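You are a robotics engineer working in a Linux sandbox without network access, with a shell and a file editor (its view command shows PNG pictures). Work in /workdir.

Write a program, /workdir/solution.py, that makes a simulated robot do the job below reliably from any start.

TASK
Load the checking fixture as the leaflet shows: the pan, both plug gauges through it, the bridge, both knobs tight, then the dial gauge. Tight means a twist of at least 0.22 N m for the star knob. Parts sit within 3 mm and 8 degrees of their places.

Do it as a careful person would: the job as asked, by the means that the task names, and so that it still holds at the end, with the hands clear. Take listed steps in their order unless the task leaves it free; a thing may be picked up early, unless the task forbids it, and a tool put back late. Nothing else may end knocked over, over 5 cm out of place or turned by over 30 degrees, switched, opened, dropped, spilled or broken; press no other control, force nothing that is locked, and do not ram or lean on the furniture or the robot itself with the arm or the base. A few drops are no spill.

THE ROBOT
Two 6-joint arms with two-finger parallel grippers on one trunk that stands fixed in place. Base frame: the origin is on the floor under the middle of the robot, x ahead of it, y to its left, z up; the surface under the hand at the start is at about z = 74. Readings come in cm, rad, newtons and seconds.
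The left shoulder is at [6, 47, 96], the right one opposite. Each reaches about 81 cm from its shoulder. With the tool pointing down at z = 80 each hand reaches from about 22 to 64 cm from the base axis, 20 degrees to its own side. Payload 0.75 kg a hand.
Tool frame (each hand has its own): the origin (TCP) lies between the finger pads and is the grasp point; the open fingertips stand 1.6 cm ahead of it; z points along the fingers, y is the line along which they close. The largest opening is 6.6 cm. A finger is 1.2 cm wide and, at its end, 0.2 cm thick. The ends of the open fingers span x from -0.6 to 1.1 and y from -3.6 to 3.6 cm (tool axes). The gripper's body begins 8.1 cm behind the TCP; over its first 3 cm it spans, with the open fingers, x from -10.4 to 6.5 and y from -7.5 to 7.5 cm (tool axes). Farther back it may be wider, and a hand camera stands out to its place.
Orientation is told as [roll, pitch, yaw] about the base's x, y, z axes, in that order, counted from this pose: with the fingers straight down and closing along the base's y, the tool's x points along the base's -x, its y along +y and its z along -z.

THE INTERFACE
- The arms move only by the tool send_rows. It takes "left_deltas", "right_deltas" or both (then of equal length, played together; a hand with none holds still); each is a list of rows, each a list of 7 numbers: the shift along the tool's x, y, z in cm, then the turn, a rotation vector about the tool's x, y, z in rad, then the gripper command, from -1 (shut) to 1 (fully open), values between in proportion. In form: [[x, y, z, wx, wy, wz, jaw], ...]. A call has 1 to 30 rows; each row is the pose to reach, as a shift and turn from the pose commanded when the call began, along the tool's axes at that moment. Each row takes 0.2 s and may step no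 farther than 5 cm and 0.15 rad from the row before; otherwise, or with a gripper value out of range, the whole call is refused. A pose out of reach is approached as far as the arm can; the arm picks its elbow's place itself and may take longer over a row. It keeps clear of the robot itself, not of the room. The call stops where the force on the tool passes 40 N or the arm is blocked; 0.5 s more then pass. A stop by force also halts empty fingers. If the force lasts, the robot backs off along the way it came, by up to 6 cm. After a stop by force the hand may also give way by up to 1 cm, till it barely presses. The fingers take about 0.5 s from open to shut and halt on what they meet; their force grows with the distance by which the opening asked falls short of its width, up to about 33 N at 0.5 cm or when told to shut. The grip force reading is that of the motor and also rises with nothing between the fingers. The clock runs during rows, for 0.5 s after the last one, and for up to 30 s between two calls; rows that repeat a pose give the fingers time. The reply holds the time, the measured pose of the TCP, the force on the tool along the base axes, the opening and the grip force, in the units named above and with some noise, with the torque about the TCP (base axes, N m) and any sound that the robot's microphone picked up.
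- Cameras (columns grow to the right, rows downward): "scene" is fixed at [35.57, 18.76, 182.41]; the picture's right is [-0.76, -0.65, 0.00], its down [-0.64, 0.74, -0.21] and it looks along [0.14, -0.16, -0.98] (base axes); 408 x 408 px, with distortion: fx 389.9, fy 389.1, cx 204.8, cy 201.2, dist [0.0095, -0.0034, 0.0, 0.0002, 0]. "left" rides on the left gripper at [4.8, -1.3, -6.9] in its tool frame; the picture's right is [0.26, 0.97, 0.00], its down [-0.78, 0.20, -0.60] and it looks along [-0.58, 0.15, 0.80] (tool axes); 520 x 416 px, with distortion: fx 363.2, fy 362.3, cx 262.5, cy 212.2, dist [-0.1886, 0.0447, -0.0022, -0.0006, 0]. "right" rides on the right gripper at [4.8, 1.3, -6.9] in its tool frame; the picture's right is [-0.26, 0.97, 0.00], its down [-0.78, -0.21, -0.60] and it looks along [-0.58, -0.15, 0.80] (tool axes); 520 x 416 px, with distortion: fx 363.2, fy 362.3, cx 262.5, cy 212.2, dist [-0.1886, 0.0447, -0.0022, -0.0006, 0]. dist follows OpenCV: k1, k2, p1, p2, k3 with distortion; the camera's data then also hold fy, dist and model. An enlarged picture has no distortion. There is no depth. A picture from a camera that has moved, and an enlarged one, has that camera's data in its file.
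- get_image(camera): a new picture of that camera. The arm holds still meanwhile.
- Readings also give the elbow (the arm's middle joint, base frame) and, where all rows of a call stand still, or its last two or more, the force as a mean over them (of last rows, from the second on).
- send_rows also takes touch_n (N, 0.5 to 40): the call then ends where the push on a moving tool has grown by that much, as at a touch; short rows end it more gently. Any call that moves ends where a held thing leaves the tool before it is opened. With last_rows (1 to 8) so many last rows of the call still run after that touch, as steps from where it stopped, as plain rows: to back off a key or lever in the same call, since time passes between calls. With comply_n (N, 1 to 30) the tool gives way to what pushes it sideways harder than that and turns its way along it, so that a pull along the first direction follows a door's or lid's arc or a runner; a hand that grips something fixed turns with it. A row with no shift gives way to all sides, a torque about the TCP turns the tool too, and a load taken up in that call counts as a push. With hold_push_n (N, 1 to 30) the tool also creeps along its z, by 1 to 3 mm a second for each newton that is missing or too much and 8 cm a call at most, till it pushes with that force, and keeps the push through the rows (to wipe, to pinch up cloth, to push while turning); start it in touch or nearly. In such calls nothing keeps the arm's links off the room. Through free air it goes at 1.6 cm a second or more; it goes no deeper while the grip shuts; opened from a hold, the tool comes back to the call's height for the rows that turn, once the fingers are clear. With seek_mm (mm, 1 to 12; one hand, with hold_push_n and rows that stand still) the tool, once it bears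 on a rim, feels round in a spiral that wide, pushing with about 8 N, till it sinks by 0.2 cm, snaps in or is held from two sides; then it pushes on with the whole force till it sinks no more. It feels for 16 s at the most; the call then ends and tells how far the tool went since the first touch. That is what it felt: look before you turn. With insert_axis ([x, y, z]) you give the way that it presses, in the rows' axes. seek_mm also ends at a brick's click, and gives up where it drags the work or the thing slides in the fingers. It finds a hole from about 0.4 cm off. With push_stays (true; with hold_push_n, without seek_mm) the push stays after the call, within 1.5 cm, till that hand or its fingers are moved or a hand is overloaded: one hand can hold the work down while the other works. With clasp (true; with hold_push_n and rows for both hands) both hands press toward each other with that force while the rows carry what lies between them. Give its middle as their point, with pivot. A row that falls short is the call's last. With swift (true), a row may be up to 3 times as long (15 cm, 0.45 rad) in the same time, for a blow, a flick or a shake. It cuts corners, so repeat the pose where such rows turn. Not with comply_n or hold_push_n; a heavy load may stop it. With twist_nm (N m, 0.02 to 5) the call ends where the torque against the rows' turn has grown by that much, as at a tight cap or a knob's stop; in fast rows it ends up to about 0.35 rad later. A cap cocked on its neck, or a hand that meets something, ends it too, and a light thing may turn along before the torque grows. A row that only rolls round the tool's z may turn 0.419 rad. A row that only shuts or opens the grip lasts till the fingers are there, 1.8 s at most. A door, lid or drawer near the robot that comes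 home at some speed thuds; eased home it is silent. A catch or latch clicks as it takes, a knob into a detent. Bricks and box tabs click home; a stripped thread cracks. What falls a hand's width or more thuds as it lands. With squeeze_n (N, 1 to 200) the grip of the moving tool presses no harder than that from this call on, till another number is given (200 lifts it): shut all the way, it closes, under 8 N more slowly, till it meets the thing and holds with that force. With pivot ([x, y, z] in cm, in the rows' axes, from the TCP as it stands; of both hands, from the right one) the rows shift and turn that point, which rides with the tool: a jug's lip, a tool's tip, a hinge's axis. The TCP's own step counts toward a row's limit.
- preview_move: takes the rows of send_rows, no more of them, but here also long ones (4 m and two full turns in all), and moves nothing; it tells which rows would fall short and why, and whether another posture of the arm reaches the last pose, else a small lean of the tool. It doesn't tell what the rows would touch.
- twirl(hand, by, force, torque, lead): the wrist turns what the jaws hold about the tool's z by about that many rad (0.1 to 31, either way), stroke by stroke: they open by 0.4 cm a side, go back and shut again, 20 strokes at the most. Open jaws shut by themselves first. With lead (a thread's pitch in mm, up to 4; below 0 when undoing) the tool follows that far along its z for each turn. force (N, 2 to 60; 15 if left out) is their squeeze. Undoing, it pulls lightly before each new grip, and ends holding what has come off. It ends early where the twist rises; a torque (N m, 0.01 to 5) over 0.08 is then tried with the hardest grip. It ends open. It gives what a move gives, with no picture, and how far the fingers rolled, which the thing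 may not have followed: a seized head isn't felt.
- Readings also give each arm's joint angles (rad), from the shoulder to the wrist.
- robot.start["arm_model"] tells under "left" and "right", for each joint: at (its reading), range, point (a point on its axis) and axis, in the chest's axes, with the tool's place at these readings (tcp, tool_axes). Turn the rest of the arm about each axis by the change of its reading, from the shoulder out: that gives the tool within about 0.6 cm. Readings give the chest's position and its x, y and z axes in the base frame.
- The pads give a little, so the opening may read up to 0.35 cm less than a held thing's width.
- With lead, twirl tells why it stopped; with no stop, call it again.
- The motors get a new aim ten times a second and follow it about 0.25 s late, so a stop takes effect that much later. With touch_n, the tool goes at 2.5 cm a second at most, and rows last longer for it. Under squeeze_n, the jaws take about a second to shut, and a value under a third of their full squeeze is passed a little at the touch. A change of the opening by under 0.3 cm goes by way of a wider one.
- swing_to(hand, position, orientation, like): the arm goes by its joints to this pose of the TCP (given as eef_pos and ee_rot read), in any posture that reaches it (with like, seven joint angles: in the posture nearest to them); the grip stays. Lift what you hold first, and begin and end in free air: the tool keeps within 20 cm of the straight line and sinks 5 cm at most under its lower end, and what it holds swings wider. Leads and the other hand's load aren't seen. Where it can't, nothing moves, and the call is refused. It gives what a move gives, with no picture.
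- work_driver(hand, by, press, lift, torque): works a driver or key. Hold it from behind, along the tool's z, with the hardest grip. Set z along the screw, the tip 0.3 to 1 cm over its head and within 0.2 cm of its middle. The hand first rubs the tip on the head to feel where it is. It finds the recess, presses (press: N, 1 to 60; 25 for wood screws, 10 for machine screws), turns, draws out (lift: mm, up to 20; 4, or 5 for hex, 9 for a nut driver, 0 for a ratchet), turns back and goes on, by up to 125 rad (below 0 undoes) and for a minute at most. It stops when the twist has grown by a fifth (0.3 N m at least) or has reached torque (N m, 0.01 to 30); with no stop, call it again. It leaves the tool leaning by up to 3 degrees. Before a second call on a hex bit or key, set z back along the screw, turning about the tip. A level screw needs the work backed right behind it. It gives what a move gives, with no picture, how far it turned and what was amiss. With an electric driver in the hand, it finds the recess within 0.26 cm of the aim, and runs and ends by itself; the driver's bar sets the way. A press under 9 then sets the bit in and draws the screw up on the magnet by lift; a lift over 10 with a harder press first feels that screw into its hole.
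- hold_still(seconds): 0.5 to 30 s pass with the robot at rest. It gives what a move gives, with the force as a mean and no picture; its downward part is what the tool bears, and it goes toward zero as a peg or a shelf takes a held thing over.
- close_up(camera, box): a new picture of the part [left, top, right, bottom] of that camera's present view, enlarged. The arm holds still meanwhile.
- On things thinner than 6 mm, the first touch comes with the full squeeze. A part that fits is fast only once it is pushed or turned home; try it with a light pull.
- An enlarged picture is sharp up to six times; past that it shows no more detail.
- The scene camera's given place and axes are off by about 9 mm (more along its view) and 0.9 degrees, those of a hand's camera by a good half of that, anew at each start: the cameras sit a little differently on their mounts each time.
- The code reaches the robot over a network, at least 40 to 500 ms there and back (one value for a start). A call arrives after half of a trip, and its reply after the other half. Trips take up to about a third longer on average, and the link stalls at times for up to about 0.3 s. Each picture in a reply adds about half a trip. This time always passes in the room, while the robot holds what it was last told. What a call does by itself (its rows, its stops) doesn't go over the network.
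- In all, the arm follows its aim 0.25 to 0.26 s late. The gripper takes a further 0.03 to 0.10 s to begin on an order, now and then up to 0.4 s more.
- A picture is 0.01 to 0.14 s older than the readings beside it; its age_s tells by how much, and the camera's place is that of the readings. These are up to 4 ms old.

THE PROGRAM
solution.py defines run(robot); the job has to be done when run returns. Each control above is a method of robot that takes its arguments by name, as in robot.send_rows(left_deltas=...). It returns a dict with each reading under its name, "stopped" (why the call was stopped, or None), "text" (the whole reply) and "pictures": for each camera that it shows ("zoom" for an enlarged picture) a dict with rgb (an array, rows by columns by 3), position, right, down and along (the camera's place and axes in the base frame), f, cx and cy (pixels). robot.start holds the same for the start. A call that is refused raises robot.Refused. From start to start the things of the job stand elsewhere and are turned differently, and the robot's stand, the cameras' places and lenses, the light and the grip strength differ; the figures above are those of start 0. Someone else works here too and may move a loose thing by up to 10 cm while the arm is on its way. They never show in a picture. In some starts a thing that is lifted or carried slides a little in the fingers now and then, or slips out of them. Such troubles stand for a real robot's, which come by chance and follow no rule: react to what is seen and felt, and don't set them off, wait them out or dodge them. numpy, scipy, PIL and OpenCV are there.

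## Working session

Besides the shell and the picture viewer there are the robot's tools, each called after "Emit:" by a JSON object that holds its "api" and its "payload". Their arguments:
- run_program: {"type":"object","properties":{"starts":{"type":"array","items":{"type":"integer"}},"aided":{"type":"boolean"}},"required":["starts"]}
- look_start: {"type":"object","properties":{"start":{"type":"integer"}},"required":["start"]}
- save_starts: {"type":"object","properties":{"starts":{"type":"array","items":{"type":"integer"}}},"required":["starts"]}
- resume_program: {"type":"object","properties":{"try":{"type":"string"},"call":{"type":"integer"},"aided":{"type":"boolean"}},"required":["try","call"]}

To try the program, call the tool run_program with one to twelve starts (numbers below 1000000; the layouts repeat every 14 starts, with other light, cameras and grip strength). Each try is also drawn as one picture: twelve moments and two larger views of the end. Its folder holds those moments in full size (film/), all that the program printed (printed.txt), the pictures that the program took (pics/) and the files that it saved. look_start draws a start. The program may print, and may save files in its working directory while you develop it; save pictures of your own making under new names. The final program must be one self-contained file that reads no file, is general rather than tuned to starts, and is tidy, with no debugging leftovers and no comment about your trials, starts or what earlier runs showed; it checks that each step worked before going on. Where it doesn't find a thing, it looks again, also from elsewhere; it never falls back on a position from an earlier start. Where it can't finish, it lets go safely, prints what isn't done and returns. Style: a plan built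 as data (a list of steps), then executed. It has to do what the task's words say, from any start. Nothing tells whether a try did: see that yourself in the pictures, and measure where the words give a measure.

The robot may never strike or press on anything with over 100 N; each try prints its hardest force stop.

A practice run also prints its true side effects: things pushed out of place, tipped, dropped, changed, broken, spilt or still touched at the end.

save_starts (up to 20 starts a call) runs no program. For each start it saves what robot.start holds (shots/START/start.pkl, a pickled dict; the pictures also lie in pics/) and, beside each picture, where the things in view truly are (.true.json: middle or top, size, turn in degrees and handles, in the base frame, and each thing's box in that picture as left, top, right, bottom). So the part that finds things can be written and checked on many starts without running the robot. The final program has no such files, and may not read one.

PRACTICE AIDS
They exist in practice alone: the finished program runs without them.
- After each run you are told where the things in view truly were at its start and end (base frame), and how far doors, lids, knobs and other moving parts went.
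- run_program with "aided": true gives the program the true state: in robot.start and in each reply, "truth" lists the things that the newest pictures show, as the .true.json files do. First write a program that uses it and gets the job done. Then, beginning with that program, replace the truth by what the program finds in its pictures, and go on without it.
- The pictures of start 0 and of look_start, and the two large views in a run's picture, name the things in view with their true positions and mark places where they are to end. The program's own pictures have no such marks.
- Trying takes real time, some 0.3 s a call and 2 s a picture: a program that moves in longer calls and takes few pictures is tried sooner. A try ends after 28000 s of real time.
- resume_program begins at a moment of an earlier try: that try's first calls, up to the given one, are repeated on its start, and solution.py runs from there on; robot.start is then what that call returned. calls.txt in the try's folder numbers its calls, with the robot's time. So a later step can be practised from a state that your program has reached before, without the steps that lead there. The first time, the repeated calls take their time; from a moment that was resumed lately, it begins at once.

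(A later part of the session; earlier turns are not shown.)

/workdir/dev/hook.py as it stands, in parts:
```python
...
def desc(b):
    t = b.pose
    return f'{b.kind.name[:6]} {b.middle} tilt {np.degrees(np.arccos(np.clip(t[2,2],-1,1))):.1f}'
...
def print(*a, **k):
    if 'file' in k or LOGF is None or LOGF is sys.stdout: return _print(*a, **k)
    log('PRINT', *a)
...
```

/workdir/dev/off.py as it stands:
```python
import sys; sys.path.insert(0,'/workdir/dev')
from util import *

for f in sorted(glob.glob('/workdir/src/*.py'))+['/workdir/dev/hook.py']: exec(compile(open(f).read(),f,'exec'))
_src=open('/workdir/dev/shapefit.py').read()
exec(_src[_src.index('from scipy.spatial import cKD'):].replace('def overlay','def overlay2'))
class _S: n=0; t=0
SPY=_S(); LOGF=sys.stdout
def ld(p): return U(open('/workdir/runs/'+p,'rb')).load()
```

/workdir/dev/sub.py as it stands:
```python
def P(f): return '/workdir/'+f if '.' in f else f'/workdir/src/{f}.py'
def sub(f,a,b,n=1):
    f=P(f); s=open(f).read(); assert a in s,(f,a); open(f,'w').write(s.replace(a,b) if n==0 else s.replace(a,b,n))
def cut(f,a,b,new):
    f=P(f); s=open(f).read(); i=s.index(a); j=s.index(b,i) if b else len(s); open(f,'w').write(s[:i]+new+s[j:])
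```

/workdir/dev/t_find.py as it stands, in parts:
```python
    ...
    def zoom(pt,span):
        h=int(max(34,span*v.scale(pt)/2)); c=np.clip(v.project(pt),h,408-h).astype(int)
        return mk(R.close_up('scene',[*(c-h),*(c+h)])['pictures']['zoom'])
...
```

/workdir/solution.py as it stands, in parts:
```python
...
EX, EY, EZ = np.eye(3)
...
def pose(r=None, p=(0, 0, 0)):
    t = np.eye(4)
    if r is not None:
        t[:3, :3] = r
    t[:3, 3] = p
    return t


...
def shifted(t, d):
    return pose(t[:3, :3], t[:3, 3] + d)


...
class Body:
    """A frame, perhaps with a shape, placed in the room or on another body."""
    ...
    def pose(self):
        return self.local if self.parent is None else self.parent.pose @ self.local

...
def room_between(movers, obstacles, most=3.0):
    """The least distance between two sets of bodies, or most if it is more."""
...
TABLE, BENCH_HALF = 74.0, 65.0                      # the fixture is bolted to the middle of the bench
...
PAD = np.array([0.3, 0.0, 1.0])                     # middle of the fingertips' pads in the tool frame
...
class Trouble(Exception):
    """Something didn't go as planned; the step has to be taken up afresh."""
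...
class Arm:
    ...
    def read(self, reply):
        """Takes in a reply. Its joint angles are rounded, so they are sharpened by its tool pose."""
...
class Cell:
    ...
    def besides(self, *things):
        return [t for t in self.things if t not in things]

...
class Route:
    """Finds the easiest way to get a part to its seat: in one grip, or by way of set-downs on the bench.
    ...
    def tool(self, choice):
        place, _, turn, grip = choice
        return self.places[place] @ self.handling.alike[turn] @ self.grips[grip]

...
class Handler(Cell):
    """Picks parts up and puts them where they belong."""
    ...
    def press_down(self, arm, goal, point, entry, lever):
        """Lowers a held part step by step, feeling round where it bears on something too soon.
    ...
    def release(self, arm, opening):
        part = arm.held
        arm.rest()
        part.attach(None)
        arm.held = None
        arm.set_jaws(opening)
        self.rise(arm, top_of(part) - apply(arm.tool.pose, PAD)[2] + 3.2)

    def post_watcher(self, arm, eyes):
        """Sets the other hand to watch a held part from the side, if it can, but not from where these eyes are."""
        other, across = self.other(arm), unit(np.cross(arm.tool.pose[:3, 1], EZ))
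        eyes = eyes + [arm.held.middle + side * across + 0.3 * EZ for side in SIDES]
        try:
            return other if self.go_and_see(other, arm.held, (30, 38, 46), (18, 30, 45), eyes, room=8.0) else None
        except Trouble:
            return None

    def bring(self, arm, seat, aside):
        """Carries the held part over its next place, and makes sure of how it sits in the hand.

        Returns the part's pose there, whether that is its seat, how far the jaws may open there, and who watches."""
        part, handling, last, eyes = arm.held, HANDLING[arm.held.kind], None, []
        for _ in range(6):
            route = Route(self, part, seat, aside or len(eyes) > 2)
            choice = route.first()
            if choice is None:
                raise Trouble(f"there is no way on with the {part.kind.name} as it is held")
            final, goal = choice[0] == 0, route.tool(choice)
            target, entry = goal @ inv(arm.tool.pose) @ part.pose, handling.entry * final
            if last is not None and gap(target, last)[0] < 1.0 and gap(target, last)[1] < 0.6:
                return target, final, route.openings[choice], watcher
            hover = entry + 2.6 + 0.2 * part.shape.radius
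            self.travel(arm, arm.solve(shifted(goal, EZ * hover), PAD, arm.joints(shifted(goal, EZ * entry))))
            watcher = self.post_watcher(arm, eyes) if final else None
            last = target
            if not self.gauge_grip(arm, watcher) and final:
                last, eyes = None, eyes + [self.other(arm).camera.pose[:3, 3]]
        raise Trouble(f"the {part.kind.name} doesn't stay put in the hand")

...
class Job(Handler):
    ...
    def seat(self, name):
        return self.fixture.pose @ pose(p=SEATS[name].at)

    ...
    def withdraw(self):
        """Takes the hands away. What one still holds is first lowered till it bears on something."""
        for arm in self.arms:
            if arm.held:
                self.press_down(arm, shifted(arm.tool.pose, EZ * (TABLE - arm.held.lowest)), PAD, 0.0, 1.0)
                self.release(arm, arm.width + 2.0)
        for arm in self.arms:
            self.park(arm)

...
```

Emit:
{"api": "run_program", "payload": {"starts": [8005,8008,8009,8013,8014,8017,8019,8021,8026,8029,8033]}}

```text
start 8005: the program ran to its end; ended at 1542 s after 1027 calls; force stops 0; side effects: none; picture: runs/047_start8005/film.png
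truly, at the start (base frame, cm): cover pan middle [37.3, 15.4, 75.4], turned -4.0 degrees; round plug gauge middle [38.9, -21.0, 76.2], turned 65.0 degrees; square plug gauge middle [64.2, -23.7, 76.2], turned 2.0 degrees; clamp bridge middle [42.7, -3.5, 74.6], turned 9.0 degrees; dial gauge middle [45.7, -43.7, 76.1], turned -91.0 degrees; star knob middle [48.2, -53.6, 76.6], turned 90.0 degrees; star knob middle [41.2, -33.4, 75.0], turned -148.0 degrees
truly, at the end (base frame, cm): cover pan middle [52.0, -21.0, 78.6], turned -90.0 degrees; round plug gauge middle [49.2, -16.5, 78.4], turned -10.0 degrees; square plug gauge middle [54.8, -25.5, 78.4], turned 180.0 degrees; clamp bridge middle [52.0, -21.0, 80.6], turned 90.0 degrees; dial gauge middle [52.0, -20.9, 80.4], turned -91.0 degrees; star knob middle [52.0, -10.4, 82.2], turned -112.0 degrees; star knob middle [52.0, -31.6, 82.2], turned 141.0 degrees
Trying again: the pan isn't where it was
Trying again: the pan has moved
The fixture is loaded.

start 8008: the program ran to its end; ended at 1737 s after 964 calls; force stops 0; side effects: none; picture: runs/047_start8008/film.png
truly, at the start (base frame, cm): cover pan middle [38.1, 19.7, 75.4], turned 51.0 degrees; round plug gauge middle [38.4, -17.1, 76.2], turned -150.0 degrees; square plug gauge middle [71.6, -21.3, 76.2], turned -119.0 degrees; clamp bridge middle [62.3, 34.4, 74.6], turned 80.0 degrees; dial gauge middle [59.0, -28.4, 77.7], turned 121.0 degrees; star knob middle [48.2, -31.8, 75.0], turned -22.0 degrees; star knob middle [48.8, -17.2, 75.0], turned -9.0 degrees
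truly, at the end (base frame, cm): cover pan middle [57.0, 4.0, 78.6], turned -90.0 degrees; round plug gauge middle [54.2, 8.5, 78.4], turned -80.0 degrees; square plug gauge middle [59.8, -0.5, 78.4], turned -93.0 degrees; clamp bridge middle [57.0, 3.9, 80.6], turned -90.0 degrees; dial gauge middle [57.0, 3.9, 80.4], turned -90.0 degrees; star knob middle [57.0, 14.6, 82.2], turned 119.0 degrees; star knob middle [57.0, -6.6, 82.2], turned -56.0 degrees
Trying again: the bridge has moved
The fixture is loaded.

start 8009: the program ran to its end; ended at 1273 s after 815 calls; force stops 0; side effects: none; picture: runs/047_start8009/film.png
truly, at the start (base frame, cm): cover pan middle [45.4, 20.8, 75.4], turned -18.0 degrees; round plug gauge middle [40.7, 4.6, 76.2], turned -67.0 degrees; square plug gauge middle [55.7, -16.0, 76.2], turned 92.0 degrees; clamp bridge middle [55.2, 34.4, 74.6], turned -162.0 degrees; dial gauge middle [43.9, -18.1, 75.3], turned -105.0 degrees; star knob middle [43.1, -29.1, 75.0], turned 146.0 degrees; star knob middle [52.6, -27.3, 76.6], turned -158.0 degrees
truly, at the end (base frame, cm): cover pan middle [52.0, -1.0, 78.6], turned -90.0 degrees; round plug gauge middle [49.2, 3.5, 78.4], turned 25.0 degrees; square plug gauge middle [54.8, -5.5, 78.4], turned 1.0 degrees; clamp bridge middle [52.0, -1.0, 80.6], turned 90.0 degrees; dial gauge middle [52.0, -1.0, 80.4], turned -90.0 degrees; star knob middle [52.0, 9.6, 82.2], turned -81.0 degrees; star knob middle [52.0, -11.6, 82.2], turned 108.0 degrees
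Trying again: a move with the bridge stopped in row 10 (left hand): the held thing left the tool; the commanded pose is now the measured one
Trying again: the right knob still turns
The fixture is loaded.

start 8013: the program ran to its end; ended at 1745 s after 1083 calls; force stops 0; side effects: none; picture: runs/047_start8013/film.png
truly, at the start (base frame, cm): cover pan middle [47.9, 23.6, 75.4], turned 60.0 degrees; round plug gauge middle [62.6, -32.8, 74.9], turned 95.0 degrees; square plug gauge middle [67.2, -25.0, 76.2], turned -20.0 degrees; clamp bridge middle [64.6, 9.3, 74.6], turned 84.0 degrees; dial gauge middle [39.5, -23.7, 75.3], turned 134.0 degrees; star knob middle [53.1, -34.0, 76.6], turned 133.0 degrees; star knob middle [47.2, -45.4, 75.2], turned -7.0 degrees
truly, at the end (base frame, cm): cover pan middle [52.0, -6.0, 78.6], turned -90.0 degrees; round plug gauge middle [49.2, -1.5, 78.4], turned 5.0 degrees; square plug gauge middle [54.8, -10.5, 78.4], turned 0.0 degrees; clamp bridge middle [52.0, -6.0, 80.6], turned -90.0 degrees; dial gauge middle [52.1, -5.9, 80.4], turned -90.0 degrees; star knob middle [52.0, -16.6, 82.2], turned 135.0 degrees; star knob middle [52.0, 4.6, 82.2], turned 119.0 degrees
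Trying again: the bridge was hemmed in
Trying again: the bridge was hemmed in
Trying again: a move with the bridge stopped in row 12 (right hand): the held thing left the tool; the commanded pose is now the measured one
Trying again: the bridge was hemmed in
Trying again: the bridge has moved
The fixture is loaded.

start 8014: the program ran to its end; ended at 1491 s after 841 calls; force stops 0; side effects: none; picture: runs/047_start8014/film.png
truly, at the start (base frame, cm): cover pan middle [44.1, 24.8, 75.4], turned 85.0 degrees; round plug gauge middle [34.1, -26.4, 76.2], turned -8.0 degrees; square plug gauge middle [38.0, -13.9, 76.2], turned -46.0 degrees; clamp bridge middle [59.3, 33.7, 74.6], turned -105.0 degrees; dial gauge middle [59.4, -27.3, 76.1], turned 75.0 degrees; star knob middle [66.4, -32.3, 75.0], turned -87.0 degrees; star knob middle [68.2, -20.0, 75.0], turned -88.0 degrees
truly, at the end (base frame, cm): cover pan middle [52.0, -1.0, 78.6], turned -90.0 degrees; round plug gauge middle [49.2, 3.5, 78.4], turned -130.0 degrees; square plug gauge middle [54.8, -5.5, 78.4], turned 0.0 degrees; clamp bridge middle [52.0, -1.0, 80.6], turned 90.0 degrees; dial gauge middle [52.0, -1.0, 80.4], turned -90.0 degrees; star knob middle [52.0, 9.6, 82.2], turned 97.0 degrees; star knob middle [52.0, -11.6, 82.2], turned 158.0 degrees
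The fixture is loaded.

start 8017: the program ran to its end; ended at 246 s after 116 calls; force stops 0; side effects: none; picture: runs/047_start8017/film.png
truly, at the start (base frame, cm): cover pan middle [42.8, 24.4, 75.4], turned 73.0 degrees; round plug gauge middle [35.7, 2.1, 76.2], turned -125.0 degrees; square plug gauge middle [65.8, -29.8, 76.2], turned 75.0 degrees; clamp bridge middle [61.9, 36.3, 74.6], turned -86.0 degrees; dial gauge middle [38.2, -6.9, 77.0], turned -109.0 degrees; star knob middle [64.5, 9.9, 75.0], turned -102.0 degrees; star knob middle [46.9, -40.4, 75.2], turned -73.0 degrees
truly, at the end (base frame, cm): cover pan middle [42.6, 24.3, 75.4], turned 74.0 degrees; round plug gauge middle [35.7, 2.1, 76.2], turned -125.0 degrees; square plug gauge middle [65.8, -29.8, 76.2], turned 75.0 degrees; clamp bridge middle [61.9, 36.3, 74.6], turned -86.0 degrees; dial gauge middle [38.2, -6.9, 77.0], turned -109.0 degrees; star knob middle [64.5, 9.9, 75.0], turned -102.0 degrees; star knob middle [46.9, -40.4, 75.2], turned -73.0 degrees
Trying again: there is no way on with the pan as it is held
Trying again: there is no way on with the pan as it is held
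Trying again: there is no way on with the pan as it is held
Trying again: there is no way on with the pan as it is held
Trying again: there is no way on with the pan as it is held
Trying again: there is no way on with the pan as it is held
Trying again: there is no way on with the pan as it is held
Trying again: there is no way on with the pan as it is held
Trying again: there is no way on with the pan as it is held
Trying again: there is no way on with the pan as it is held
Trying again: there is no way on with the pan as it is held
Trying again: there is no way on with the pan as it is held
Trying again: there is no way on with the pan as it is held
Trying again: there is no way on with the pan as it is held
Trying again: there is no way on with the pan as it is held
Trying again: there is no way on with the pan as it is held
Trying again: there is no way on with the pan as it is held
Not done: seat the pan; put the round plug gauge through the pan; put the square plug gauge through the pan; lay the bridge over the studs; put the left knob on its stud; run the left knob down; put the right knob on its stud; tighten the right knob; tighten the left knob; stand the dial gauge in the bridge; turn the dial as the leaflet shows it; check the loaded fixture

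start 8019: the program ran to its end; ended at 1291 s after 772 calls; force stops 0; side effects: none; picture: runs/047_start8019/film.png
truly, at the start (base frame, cm): cover pan middle [37.3, 15.4, 75.4], turned -4.0 degrees; round plug gauge middle [38.9, -21.0, 76.2], turned 65.0 degrees; square plug gauge middle [64.2, -23.7, 76.2], turned 2.0 degrees; clamp bridge middle [42.7, -3.5, 74.6], turned 9.0 degrees; dial gauge middle [45.7, -43.7, 76.1], turned -91.0 degrees; star knob middle [48.2, -53.6, 76.6], turned 90.0 degrees; star knob middle [41.2, -33.4, 75.0], turned -148.0 degrees
truly, at the end (base frame, cm): cover pan middle [52.0, -21.0, 78.6], turned -90.0 degrees; round plug gauge middle [49.2, -16.5, 78.4], turned 13.0 degrees; square plug gauge middle [54.8, -25.5, 78.4], turned 0.0 degrees; clamp bridge middle [52.0, -20.9, 80.6], turned 90.0 degrees; dial gauge middle [51.9, -21.0, 80.4], turned -90.0 degrees; star knob middle [52.0, -10.4, 82.2], turned -130.0 degrees; star knob middle [52.0, -31.6, 82.2], turned 126.0 degrees
The fixture is loaded.

start 8021: the program ran to its end; ended at 1602 s after 989 calls; force stops 0; side effects: none; picture: runs/047_start8021/film.png
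truly, at the start (base frame, cm): cover pan middle [43.8, 27.4, 75.4], turned 112.0 degrees; round plug gauge middle [47.2, 8.8, 76.2], turned 146.0 degrees; square plug gauge middle [41.5, -5.4, 76.2], turned 8.0 degrees; clamp bridge middle [64.3, 39.9, 74.6], turned 59.0 degrees; dial gauge middle [58.4, -35.0, 76.1], turned -117.0 degrees; star knob middle [59.7, -24.0, 76.6], turned -73.0 degrees; star knob middle [68.7, -32.8, 75.0], turned -87.0 degrees
truly, at the end (base frame, cm): cover pan middle [57.0, 4.0, 78.6], turned -90.0 degrees; round plug gauge middle [54.2, 8.5, 78.4], turned -121.0 degrees; square plug gauge middle [59.8, -0.5, 78.4], turned -90.0 degrees; clamp bridge middle [57.0, 3.9, 80.6], turned -90.0 degrees; dial gauge middle [57.0, 4.0, 80.4], turned -90.0 degrees; star knob middle [57.0, 14.6, 82.2], turned 53.0 degrees; star knob middle [57.0, -6.6, 82.2], turned 172.0 degrees
The fixture is loaded.

start 8026: the program ran to its end; ended at 1404 s after 803 calls; force stops 0; side effects: none; picture: runs/047_start8026/film.png
truly, at the start (base frame, cm): cover pan middle [44.0, 24.3, 75.4], turned 67.0 degrees; round plug gauge middle [36.4, 3.1, 76.2], turned -119.0 degrees; square plug gauge middle [44.7, -30.1, 76.2], turned -124.0 degrees; clamp bridge middle [57.9, 28.8, 74.6], turned -84.0 degrees; dial gauge middle [42.1, -14.8, 75.3], turned -35.0 degrees; star knob middle [61.7, -0.4, 75.2], turned -82.0 degrees; star knob middle [62.0, -33.0, 75.0], turned -145.0 degrees; leaflet middle [78.2, -10.4, 87.3], turned -89.0 degrees
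truly, at the end (base frame, cm): cover pan middle [52.0, -1.0, 78.6], turned -90.0 degrees; round plug gauge middle [49.2, 3.5, 78.4], turned -101.0 degrees; square plug gauge middle [54.8, -5.5, 78.4], turned 90.0 degrees; clamp bridge middle [52.1, -1.1, 80.6], turned -90.0 degrees; dial gauge middle [52.0, -1.0, 80.4], turned -90.0 degrees; star knob middle [52.0, -11.6, 82.2], turned -106.0 degrees; star knob middle [52.0, 9.6, 82.2], turned 44.0 degrees
Trying again: a move with the star knob stopped in row 8 (right hand): the held thing left the tool; the commanded pose is now the measured one
The fixture is loaded.

start 8029: the program ran to its end; ended at 1623 s after 879 calls; force stops 0; side effects: none; picture: runs/047_start8029/film.png
truly, at the start (base frame, cm): 
truly, at the end (base frame, cm): cover pan middle [52.0, -1.0, 78.6], turned -90.0 degrees; round plug gauge middle [49.2, 3.5, 78.4], turned -166.0 degrees; square plug gauge middle [54.8, -5.5, 78.4], turned 90.0 degrees; clamp bridge middle [52.0, -1.1, 80.6], turned -90.0 degrees; dial gauge middle [52.0, -1.1, 80.4], turned -90.0 degrees; star knob middle [52.0, 9.6, 82.2], turned 162.0 degrees; star knob middle [52.0, -11.6, 82.2], turned -5.0 degrees
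Trying again: the bridge was hemmed in
Trying again: the bridge was hemmed in
The fixture is loaded.

start 8033: the program ran to its end; ended at 1298 s after 749 calls; force stops 0; side effects: none; picture: runs/047_start8033/film.png
truly, at the start (base frame, cm): cover pan middle [37.3, 15.4, 75.4], turned -4.0 degrees; round plug gauge middle [38.9, -21.0, 76.2], turned 65.0 degrees; square plug gauge middle [64.2, -23.7, 76.2], turned 2.0 degrees; clamp bridge middle [42.7, -3.5, 74.6], turned 9.0 degrees; dial gauge middle [45.7, -43.7, 76.1], turned -91.0 degrees; star knob middle [48.2, -53.6, 76.6], turned 90.0 degrees; star knob middle [41.2, -33.4, 75.0], turned -148.0 degrees
truly, at the end (base frame, cm): cover pan middle [52.0, -21.0, 78.6], turned -90.0 degrees; round plug gauge middle [49.2, -16.5, 78.4], turned 7.0 degrees; square plug gauge middle [54.8, -25.5, 78.4], turned 0.0 degrees; clamp bridge middle [52.0, -21.0, 80.6], turned 90.0 degrees; dial gauge middle [52.0, -21.0, 80.4], turned -90.0 degrees; star knob middle [52.0, -10.4, 82.2], turned -132.0 degrees; star knob middle [52.0, -31.6, 82.2], turned 126.0 degrees
Trying again: the star knob isn't where it was
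The fixture is loaded.
```

```bash
cd /workdir; tail -42 runs/047_start8017/calls.txt | cut -c1-120 | paste - - -; sed -n '/^class Route/,$p' src/h_plan.py; python3 - <<'EOF'
import cv2,glob,numpy as np
fs=sorted(glob.glob('/workdir/runs/047_start8017/pics/*zoom.png'),key=lambda p:int(p.split('/')[-1].split('_')[0]))[-6:]
ims=[]
for f in fs:
    im=cv2.resize(cv2.imread(f),(480,400)); cv2.putText(im,f.split('/')[-1],(5,20),0,0.7,(0,0,255),2); ims.append(im)
cv2.imwrite('/tmp/f8017.png',np.vstack([np.hstack(ims[:3]),np.hstack(ims[3:])]))
EOF
for s in 8005 8008 8009 8013 8014 8017 8019 8021 8026 8029 8033; do echo $s $(stat -c %y runs/047_start$s/film.png | cut -c12-19); done | paste -s
```

```text
75 176.4 s send_rows	76 177.7 s send_rows	77 179.1 s send_rows
78 181.7 s send_rows	79 183.0 s send_rows	80 183.3 s close_up
81 183.9 s close_up	82 186.3 s send_rows	83 187.7 s send_rows
84 189.2 s send_rows	85 190.7 s send_rows	86 192.1 s send_rows
87 193.6 s send_rows	88 195.1 s send_rows	89 196.7 s send_rows
90 198.2 s send_rows	91 199.7 s send_rows	92 201.2 s send_rows
93 202.7 s send_rows	94 204.1 s send_rows	95 205.5 s send_rows
96 207.0 s send_rows	97 208.6 s send_rows	98 210.1 s send_rows
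99 211.3 s send_rows	100 212.6 s send_rows	101 213.8 s send_rows
102 215.2 s send_rows	103 216.4 s send_rows	104 217.7 s send_rows
105 219.0 s send_rows	106 220.2 s send_rows	107 221.5 s send_rows
108 222.8 s send_rows	109 224.1 s send_rows	110 225.3 s send_rows
111 226.6 s send_rows	112 228.0 s send_rows	113 230.7 s send_rows
114 237.3 s send_rows	115 244.3 s send_rows	116 246.0 s send_rows
class Route:
    """Finds the easiest way to get a part to its seat: in one grip, or by way of set-downs on the bench.

    The places are the seat, the set-downs, where the part lies, and poses a little off that for grips in tight spots.
    A choice is a place, an arm, one of the part's like turns and a grip; its clearance is checked only once the
    easiest way makes use of it. With aside, the way has to begin with a set-down."""
    HOP = 1.2
    SLOPPY = np.random.default_rng(0).uniform((-0.25, -0.25, 0.1, -0.12, -0.12, -0.3),
                                              (0.25, 0.25, 0.4, 0.12, 0.12, 0.3), (150, 6))

    def __init__(self, cell, part, seat, aside=False):
        self.cell, self.part, self.handling, self.aside = cell, part, HANDLING[part.kind], aside
        self.walls = cell.besides(part)
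        self.grips, self.widths, self.grip_costs = self.handling.grips, self.handling.widths, self.handling.costs
        self.holder = next((a for a, arm in enumerate(cell.arms) if arm.held is part), None)
        if self.holder is not None:
            arm = cell.arms[self.holder]
            self.grips = np.concatenate([self.grips, [inv(part.pose) @ arm.tool.pose]])
            self.widths, self.grip_costs = np.append(self.widths, arm.width + 0.2), np.append(self.grip_costs, 0.0)
        stations = self.stations()
        offsets = self.SLOPPY * min(self.widths[0] / 1.8, 1.4) if self.holder is None and not part.kind.flat else []
        sources = [part.pose] + [shifted(turned(part.pose, off[3:], part.middle), off[:3]) for off in offsets]
        self.places = [seat] + [t for t, _ in stations] + sources
        self.source = 1 + len(stations)
        self.place_costs = np.array([0.0] + [cost + self.HOP for _, cost in stations] + [np.inf] * len(sources))
        self.costs = np.array([[self.estimate(t, arm) for arm in cell.arms] for t in self.places])
        closing = (part.pose @ self.handling.alike[:, None] @ self.grips)[..., :3, 1]
        for place, off in enumerate(offsets, self.source + 1):      # jaws square a part up, but not about their line
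            self.costs[place] += 0.9 + 6 * np.abs(closing @ off[3:])
        self.least = self.costs.min(2)
        self.openings = {}

    def stations(self):
        """Poses and costs for setting the part down on free patches of the bench: for both arms, and for each."""
        def poses_at(spot):
            for attitude, cost in self.handling.rests + makeshifts:
                body = Body(shape, attitude)
                body.local = shifted(attitude, [*(spot - body.middle)[:2], TABLE - body.lowest])
                if room_between([body], self.walls, 2.0) >= 2.0:
                    yield body.local, cost
        shape, middle = self.part.shape, self.cell.fixture.pose[1, 3]
        makeshifts = [(turn @ pose(self.part.pose[:3, :3]), 6.0) for turn in spins(8) if self.holder is not None]
        spots = np.array([(x, middle + y, TABLE + 0.5) for y in range(-50, 51, 2) for x in range(27, 62, 2)])
        free = np.min([b.shape.distance(apply(inv(b.pose), spots)) for b in self.walls], 0) - np.median(shape.half)
        crowded = np.clip(10 - free, 0, None) / 8 + 100 * (free < 2)
        far = np.array([np.linalg.norm((spots - arm.shoulder)[:, :2], axis=1) for arm in self.cell.arms])
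        found = []
        for off in (far.max(0) - 54, far.max(0) - 54, np.abs(far[0] - 50), np.abs(far[1] - 50)):
            for spot in spots[np.argsort(crowded + np.clip(off, 0, None) / 10)[:30]]:
                poses = list(poses_at(spot))
                if poses:
                    found, crowded = found + poses, crowded + 100 * (np.linalg.norm(spots - spot, axis=1) < 5)
                    break
        return found

    def estimate(self, place, arm):
        """Costs of all turns and grips at a place, from the arm's reach and the table alone."""
        tools = place @ self.handling.alike[:, None] @ self.grips
        slant = np.abs(tools[..., 2, 1])
        lowest = (tools[..., 2, :3] @ HAND_CORNERS.T).min(-1) + tools[..., 2, 3]
        fair = (slant < 0.62) & (tools[..., 2, 2] < -0.15) & (lowest > TABLE + 0.7)
        cost = np.full(slant.shape, np.inf)
        above = pose(p=EZ * (self.handling.entry if place is self.places[0] else 0.5))
        cost[fair] = arm.strain(np.array([tools[fair], above @ tools[fair]]), KILOS.get(self.part.kind, 0.0)).mean(0)
        if place is self.places[0]:
            cost += 2.5 * (1 + tools[..., 2, 2]) ** 2
        if arm.held is self.part:       # a place that the hand has already gone to is kept to
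            cost[:, -1] += 0.5 * np.abs((tools[:, -1] - arm.tool.pose)[:, :2] / [1, 1, 1, 8]).max((1, 2)).clip(0.15, 1)
        return cost + self.grip_costs + 6 * slant ** 2 + 0.15 * np.clip(TABLE + 2.5 - lowest, 0, None)

    def tool(self, choice):
        place, _, turn, grip = choice
        return self.places[place] @ self.handling.alike[turn] @ self.grips[grip]

    def hold(self, choice):
        """The tool's pose in the part's frame once the jaws have shut."""
        return self.handling.alike[choice[2]] @ self.grips[choice[3]]

    def check(self, choice):
        """Adds a choice's want of clearance to its cost, and notes how far the jaws may open there."""
        place, a, _, grip = choice
        arm, tool = self.cell.arms[a], Body(None, self.tool(choice))
        itself = [Body(self.part.shape, shifted(self.places[min(place, self.source)], -EZ * h)) for h in range(3)]
        solids = arm.bulk(tool) + arm.limbs(arm.joints(tool.local))
        bulk = room_between(solids, [*self.walls, Body(BENCH), itself[0]], 2.0)
        best, opening = -np.inf, OPEN
        for spare in (0.9, 0.6, 0.35) if bulk > 0.5 else ():
            fingers = fingers_of(tool, self.widths[grip] + 2 * spare)
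            room = min(room_between(fingers, self.walls, 0.8), room_between(fingers, itself, 0.8),
                       8 * (min(f.lowest for f in fingers) - TABLE - 0.08))
            if room > best:
                best, opening = room, self.widths[grip] + 2 * spare
            if room > spare - 0.3 or room < -0.6:
                break
        self.openings[choice] = opening
        failures = sum(np.less(gap(tool.local, failed), (2.0, 0.3)).all() for failed in self.cell.failed_grips)
        usable = best > 0.05 and failures < 3
        self.costs[choice] += 0.3 * (2.0 - bulk) + 4.0 * (0.8 - best) ** 2 + failures ** 2 if usable else np.inf
        self.least[place, a, grip] = self.costs[place, a, :, grip].min()

    def easiest(self):
        """The cost and the choices (pick, put, pick, put ...) of the way that is easiest as far as is known."""
        def choice(place, a, grip):
            return int(place), int(a), int(self.costs[place, a, :, grip].argmin()), int(grip)
        count = len(self.handling.grips)
        onward = np.where(np.arange(len(self.places)) == 0, 0.0, np.inf)
        for _ in range(3):
            held = (self.least + onward[:, None, None]).min(0)
            onward[1:] = ((self.least + held)[..., :count].min((1, 2)) + self.place_costs)[1:]
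        onward[0] = np.inf if self.aside else 0.0
        held = (self.least + onward[:, None, None]).min(0)
        place, choices = self.source + (self.least[self.source:] + held)[..., :count].min((1, 2)).argmin(), []
        total = (self.least[place] + held)[:, :count].min() if self.holder is None else held[self.holder, count]
        while place and np.isfinite(total):
            if choices or self.holder is None:
                held = (self.least + onward[:, None, None]).min(0)
                a, grip = np.unravel_index((self.least[place] + held)[:, :count].argmin(), (2, count))
                choices.append(choice(place, a, grip))
            else:
                a, grip = self.holder, count
            place = (self.least[:, a, grip] + onward).argmin()
            choices.append(choice(place, a, grip))
            onward[0] = 0.0
        return total, choices

    def first(self):
        """The first choice of the easiest way with room enough all along; None if there is no way."""
        while True:
            self.total, choices = self.easiest()
            unchecked = [c for c in choices if c not in self.openings]
            if not unchecked:
                return choices[0] if choices else None
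            self.check(unchecked[0])
8005 00:00:00	8008 00:00:00	8009 00:00:00	8013 00:00:00	8014 00:00:00	8017 00:00:00	8019 00:00:00	8021 00:00:00	8026 00:00:00	8029 00:00:00	8033 00:00:00
```

View /tmp/f8017.png

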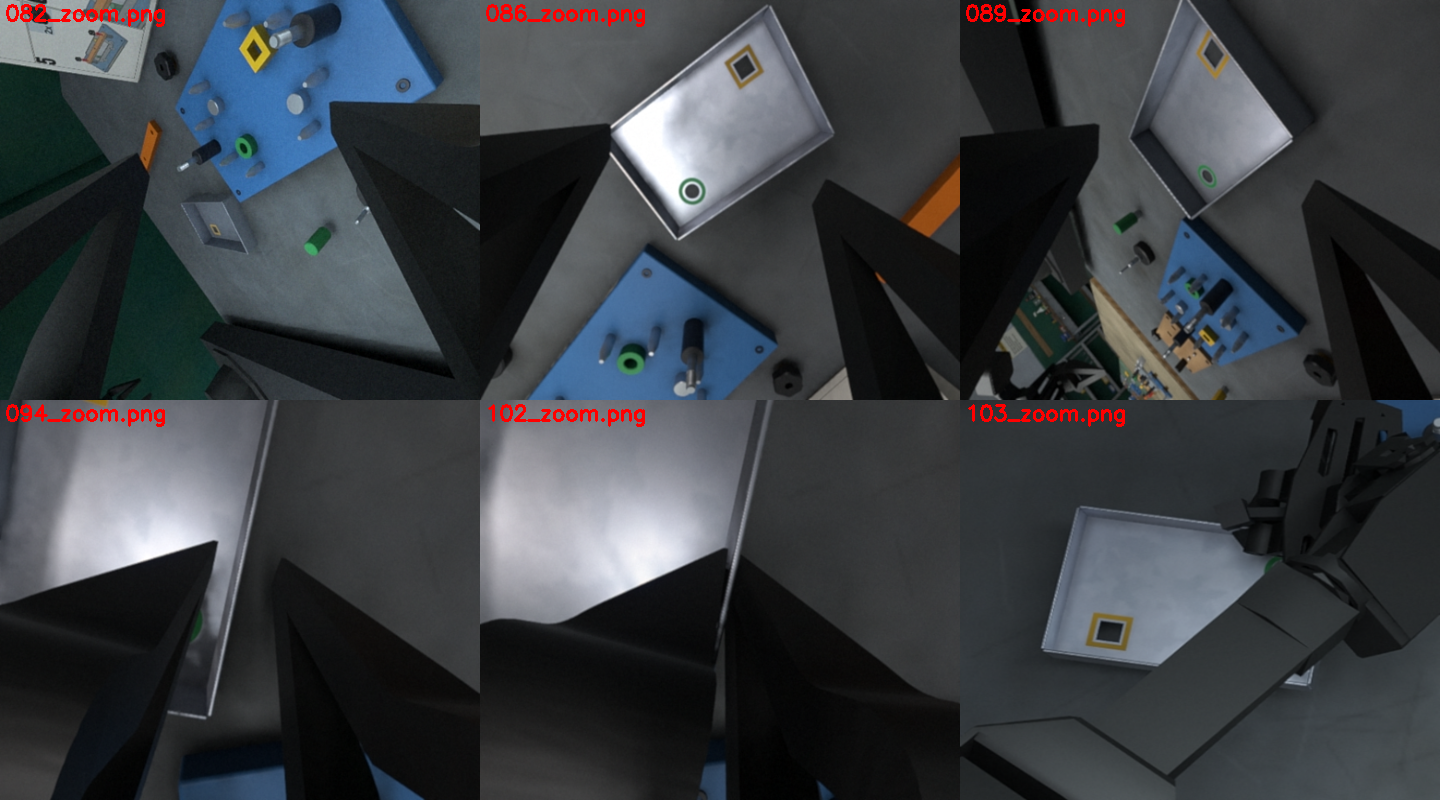

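```bash
cd /workdir; export OMP_NUM_THREADS=1; cp -r src src_v4; cat > /tmp/e.py <<'EOF'
from sub import *
sub('i_work','''    def post_watcher(self''','''    def set_down(self, arm):
        """Lowers the held part right where it is till it bears on something, and lets go."""
        self.press_down(arm, shifted(arm.tool.pose, EZ * (TABLE - arm.held.lowest)), PAD, 0.0, 1.0)
        self.release(arm, arm.width + 2.0)

    def post_watcher(self''')
sub('i_work','''            if choice is None:
                raise Trouble(f"there is no way on''','''            if choice is None:
                below = Body(part.shape, shifted(part.pose, EZ * (TABLE - part.lowest)))
                if room_between([below], self.besides(part), 0.5) >= 0.5:
                    self.set_down(arm)
                raise Trouble(f"there is no way on''')
sub('j_job','''        """Takes the hands away. What one still holds is first lowered till it bears on something."""
        for arm in self.arms:
            if arm.held:
                self.press_down(arm, shifted(arm.tool.pose, EZ * (TABLE - arm.held.lowest)), PAD, 0.0, 1.0)
                self.release(arm, arm.width + 2.0)
''','''        """Takes the hands away, empty."""
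        for arm in self.arms:
            if arm.held:
                self.set_down(arm)
''')
EOF
PYTHONPATH=dev python3 /tmp/e.py; cat > /tmp/t3.py <<'EOF'
exec(open('/workdir/dev/off.py').read())
def log(*a): pass
Route.first=lambda s: None
Handler.press_down=lambda s,arm,goal,*a: print('  press by',round(arm.tool.pose[2,3]-goal[2,3],1))
Handler.release=lambda s,arm,o: print('  release',o)
for f in sorted(glob.glob('/workdir/runs/039_start303/dbg/*_gauge_grip.pkl'))[:5]:
    c,L,a=ld(f.split('runs/')[1]); print(desc(a[0].held))
    try: c.bring(a[0],c.seat('pan'),False)
    except Trouble as t: print('  ',t)
EOF
timeout 40 python3 /tmp/t3.py && cat src/*.py > solution.py && python3 -c "import solution" && awk 'length>120' solution.py | wc -l; diff final_v4.py solution.py; cp solution.py final_v5.py
```

```text
pan [42.89 24.95 79.09] tilt 0.1
  press by 3.7
  release 2.15
   there is no way on with the pan as it is held
pan [52.4  -0.14 83.68] tilt 0.3
   there is no way on with the pan as it is held
pan [52.29 -0.52 81.22] tilt 0.7
   there is no way on with the pan as it is held
round  [36.14  2.59 80.71] tilt 1.1
  press by 4.5
  release 3.65
   there is no way on with the round plug gauge as it is held
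round  [49.62  3.96 82.56] tilt 0.9
   there is no way on with the round plug gauge as it is held
0
1827a1828,1832
>     def set_down(self, arm):
>         """Lowers the held part right where it is till it bears on something, and lets go."""
>         self.press_down(arm, shifted(arm.tool.pose, EZ * (TABLE - arm.held.lowest)), PAD, 0.0, 1.0)
>         self.release(arm, arm.width + 2.0)
> 
1845a1851,1853
>                 below = Body(part.shape, shifted(part.pose, EZ * (TABLE - part.lowest)))
>                 if room_between([below], self.besides(part), 0.5) >= 0.5:
>                     self.set_down(arm)
2280c2288
<         """Takes the hands away. What one still holds is first lowered till it bears on something."""
---
>         """Takes the hands away, empty."""
2283,2284c2291
<                 self.press_down(arm, shifted(arm.tool.pose, EZ * (TABLE - arm.held.lowest)), PAD, 0.0, 1.0)
<                 self.release(arm, arm.width + 2.0)
---
>                 self.set_down(arm)
```

Emit:
{"api": "run_program", "payload": {"starts": [8017]}}

```text
start 8017: the program ran to its end; ended at 1547 s after 796 calls; force stops 0; side effects: none; picture: runs/048_start8017/film.png
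truly, at the start (base frame, cm): cover pan middle [42.8, 24.4, 75.4], turned 73.0 degrees; round plug gauge middle [35.7, 2.1, 76.2], turned -125.0 degrees; square plug gauge middle [65.8, -29.8, 76.2], turned 75.0 degrees; clamp bridge middle [61.9, 36.3, 74.6], turned -86.0 degrees; dial gauge middle [38.2, -6.9, 77.0], turned -109.0 degrees; star knob middle [64.5, 9.9, 75.0], turned -102.0 degrees; star knob middle [46.9, -40.4, 75.2], turned -73.0 degrees
truly, at the end (base frame, cm): cover pan middle [52.0, -1.0, 78.6], turned -90.0 degrees; round plug gauge middle [49.2, 3.5, 78.4], turned -98.0 degrees; square plug gauge middle [54.8, -5.5, 78.4], turned 90.0 degrees; clamp bridge middle [52.0, -1.0, 80.6], turned -90.0 degrees; dial gauge middle [52.0, -1.1, 80.4], turned -90.0 degrees; star knob middle [52.0, 9.6, 82.2], turned -113.0 degrees; star knob middle [52.0, -11.6, 82.2], turned -30.0 degrees
Trying again: a move with the dial gauge stopped in row 10 (right hand): the held thing left the tool; the commanded pose is now the measured one
The fixture is loaded.
```

```bash
cd /workdir; md5sum solution.py final_v5.py runs/048_start8017/solution.py; grep -nE "open\(|pickle|SPY|truth|imwrite" solution.py; echo checked
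```

```text
ebb97c38866b3eaeeaf049f3540d602b  solution.py
ebb97c38866b3eaeeaf049f3540d602b  final_v5.py
ebb97c38866b3eaeeaf049f3540d602b  runs/048_start8017/solution.py
checked
```

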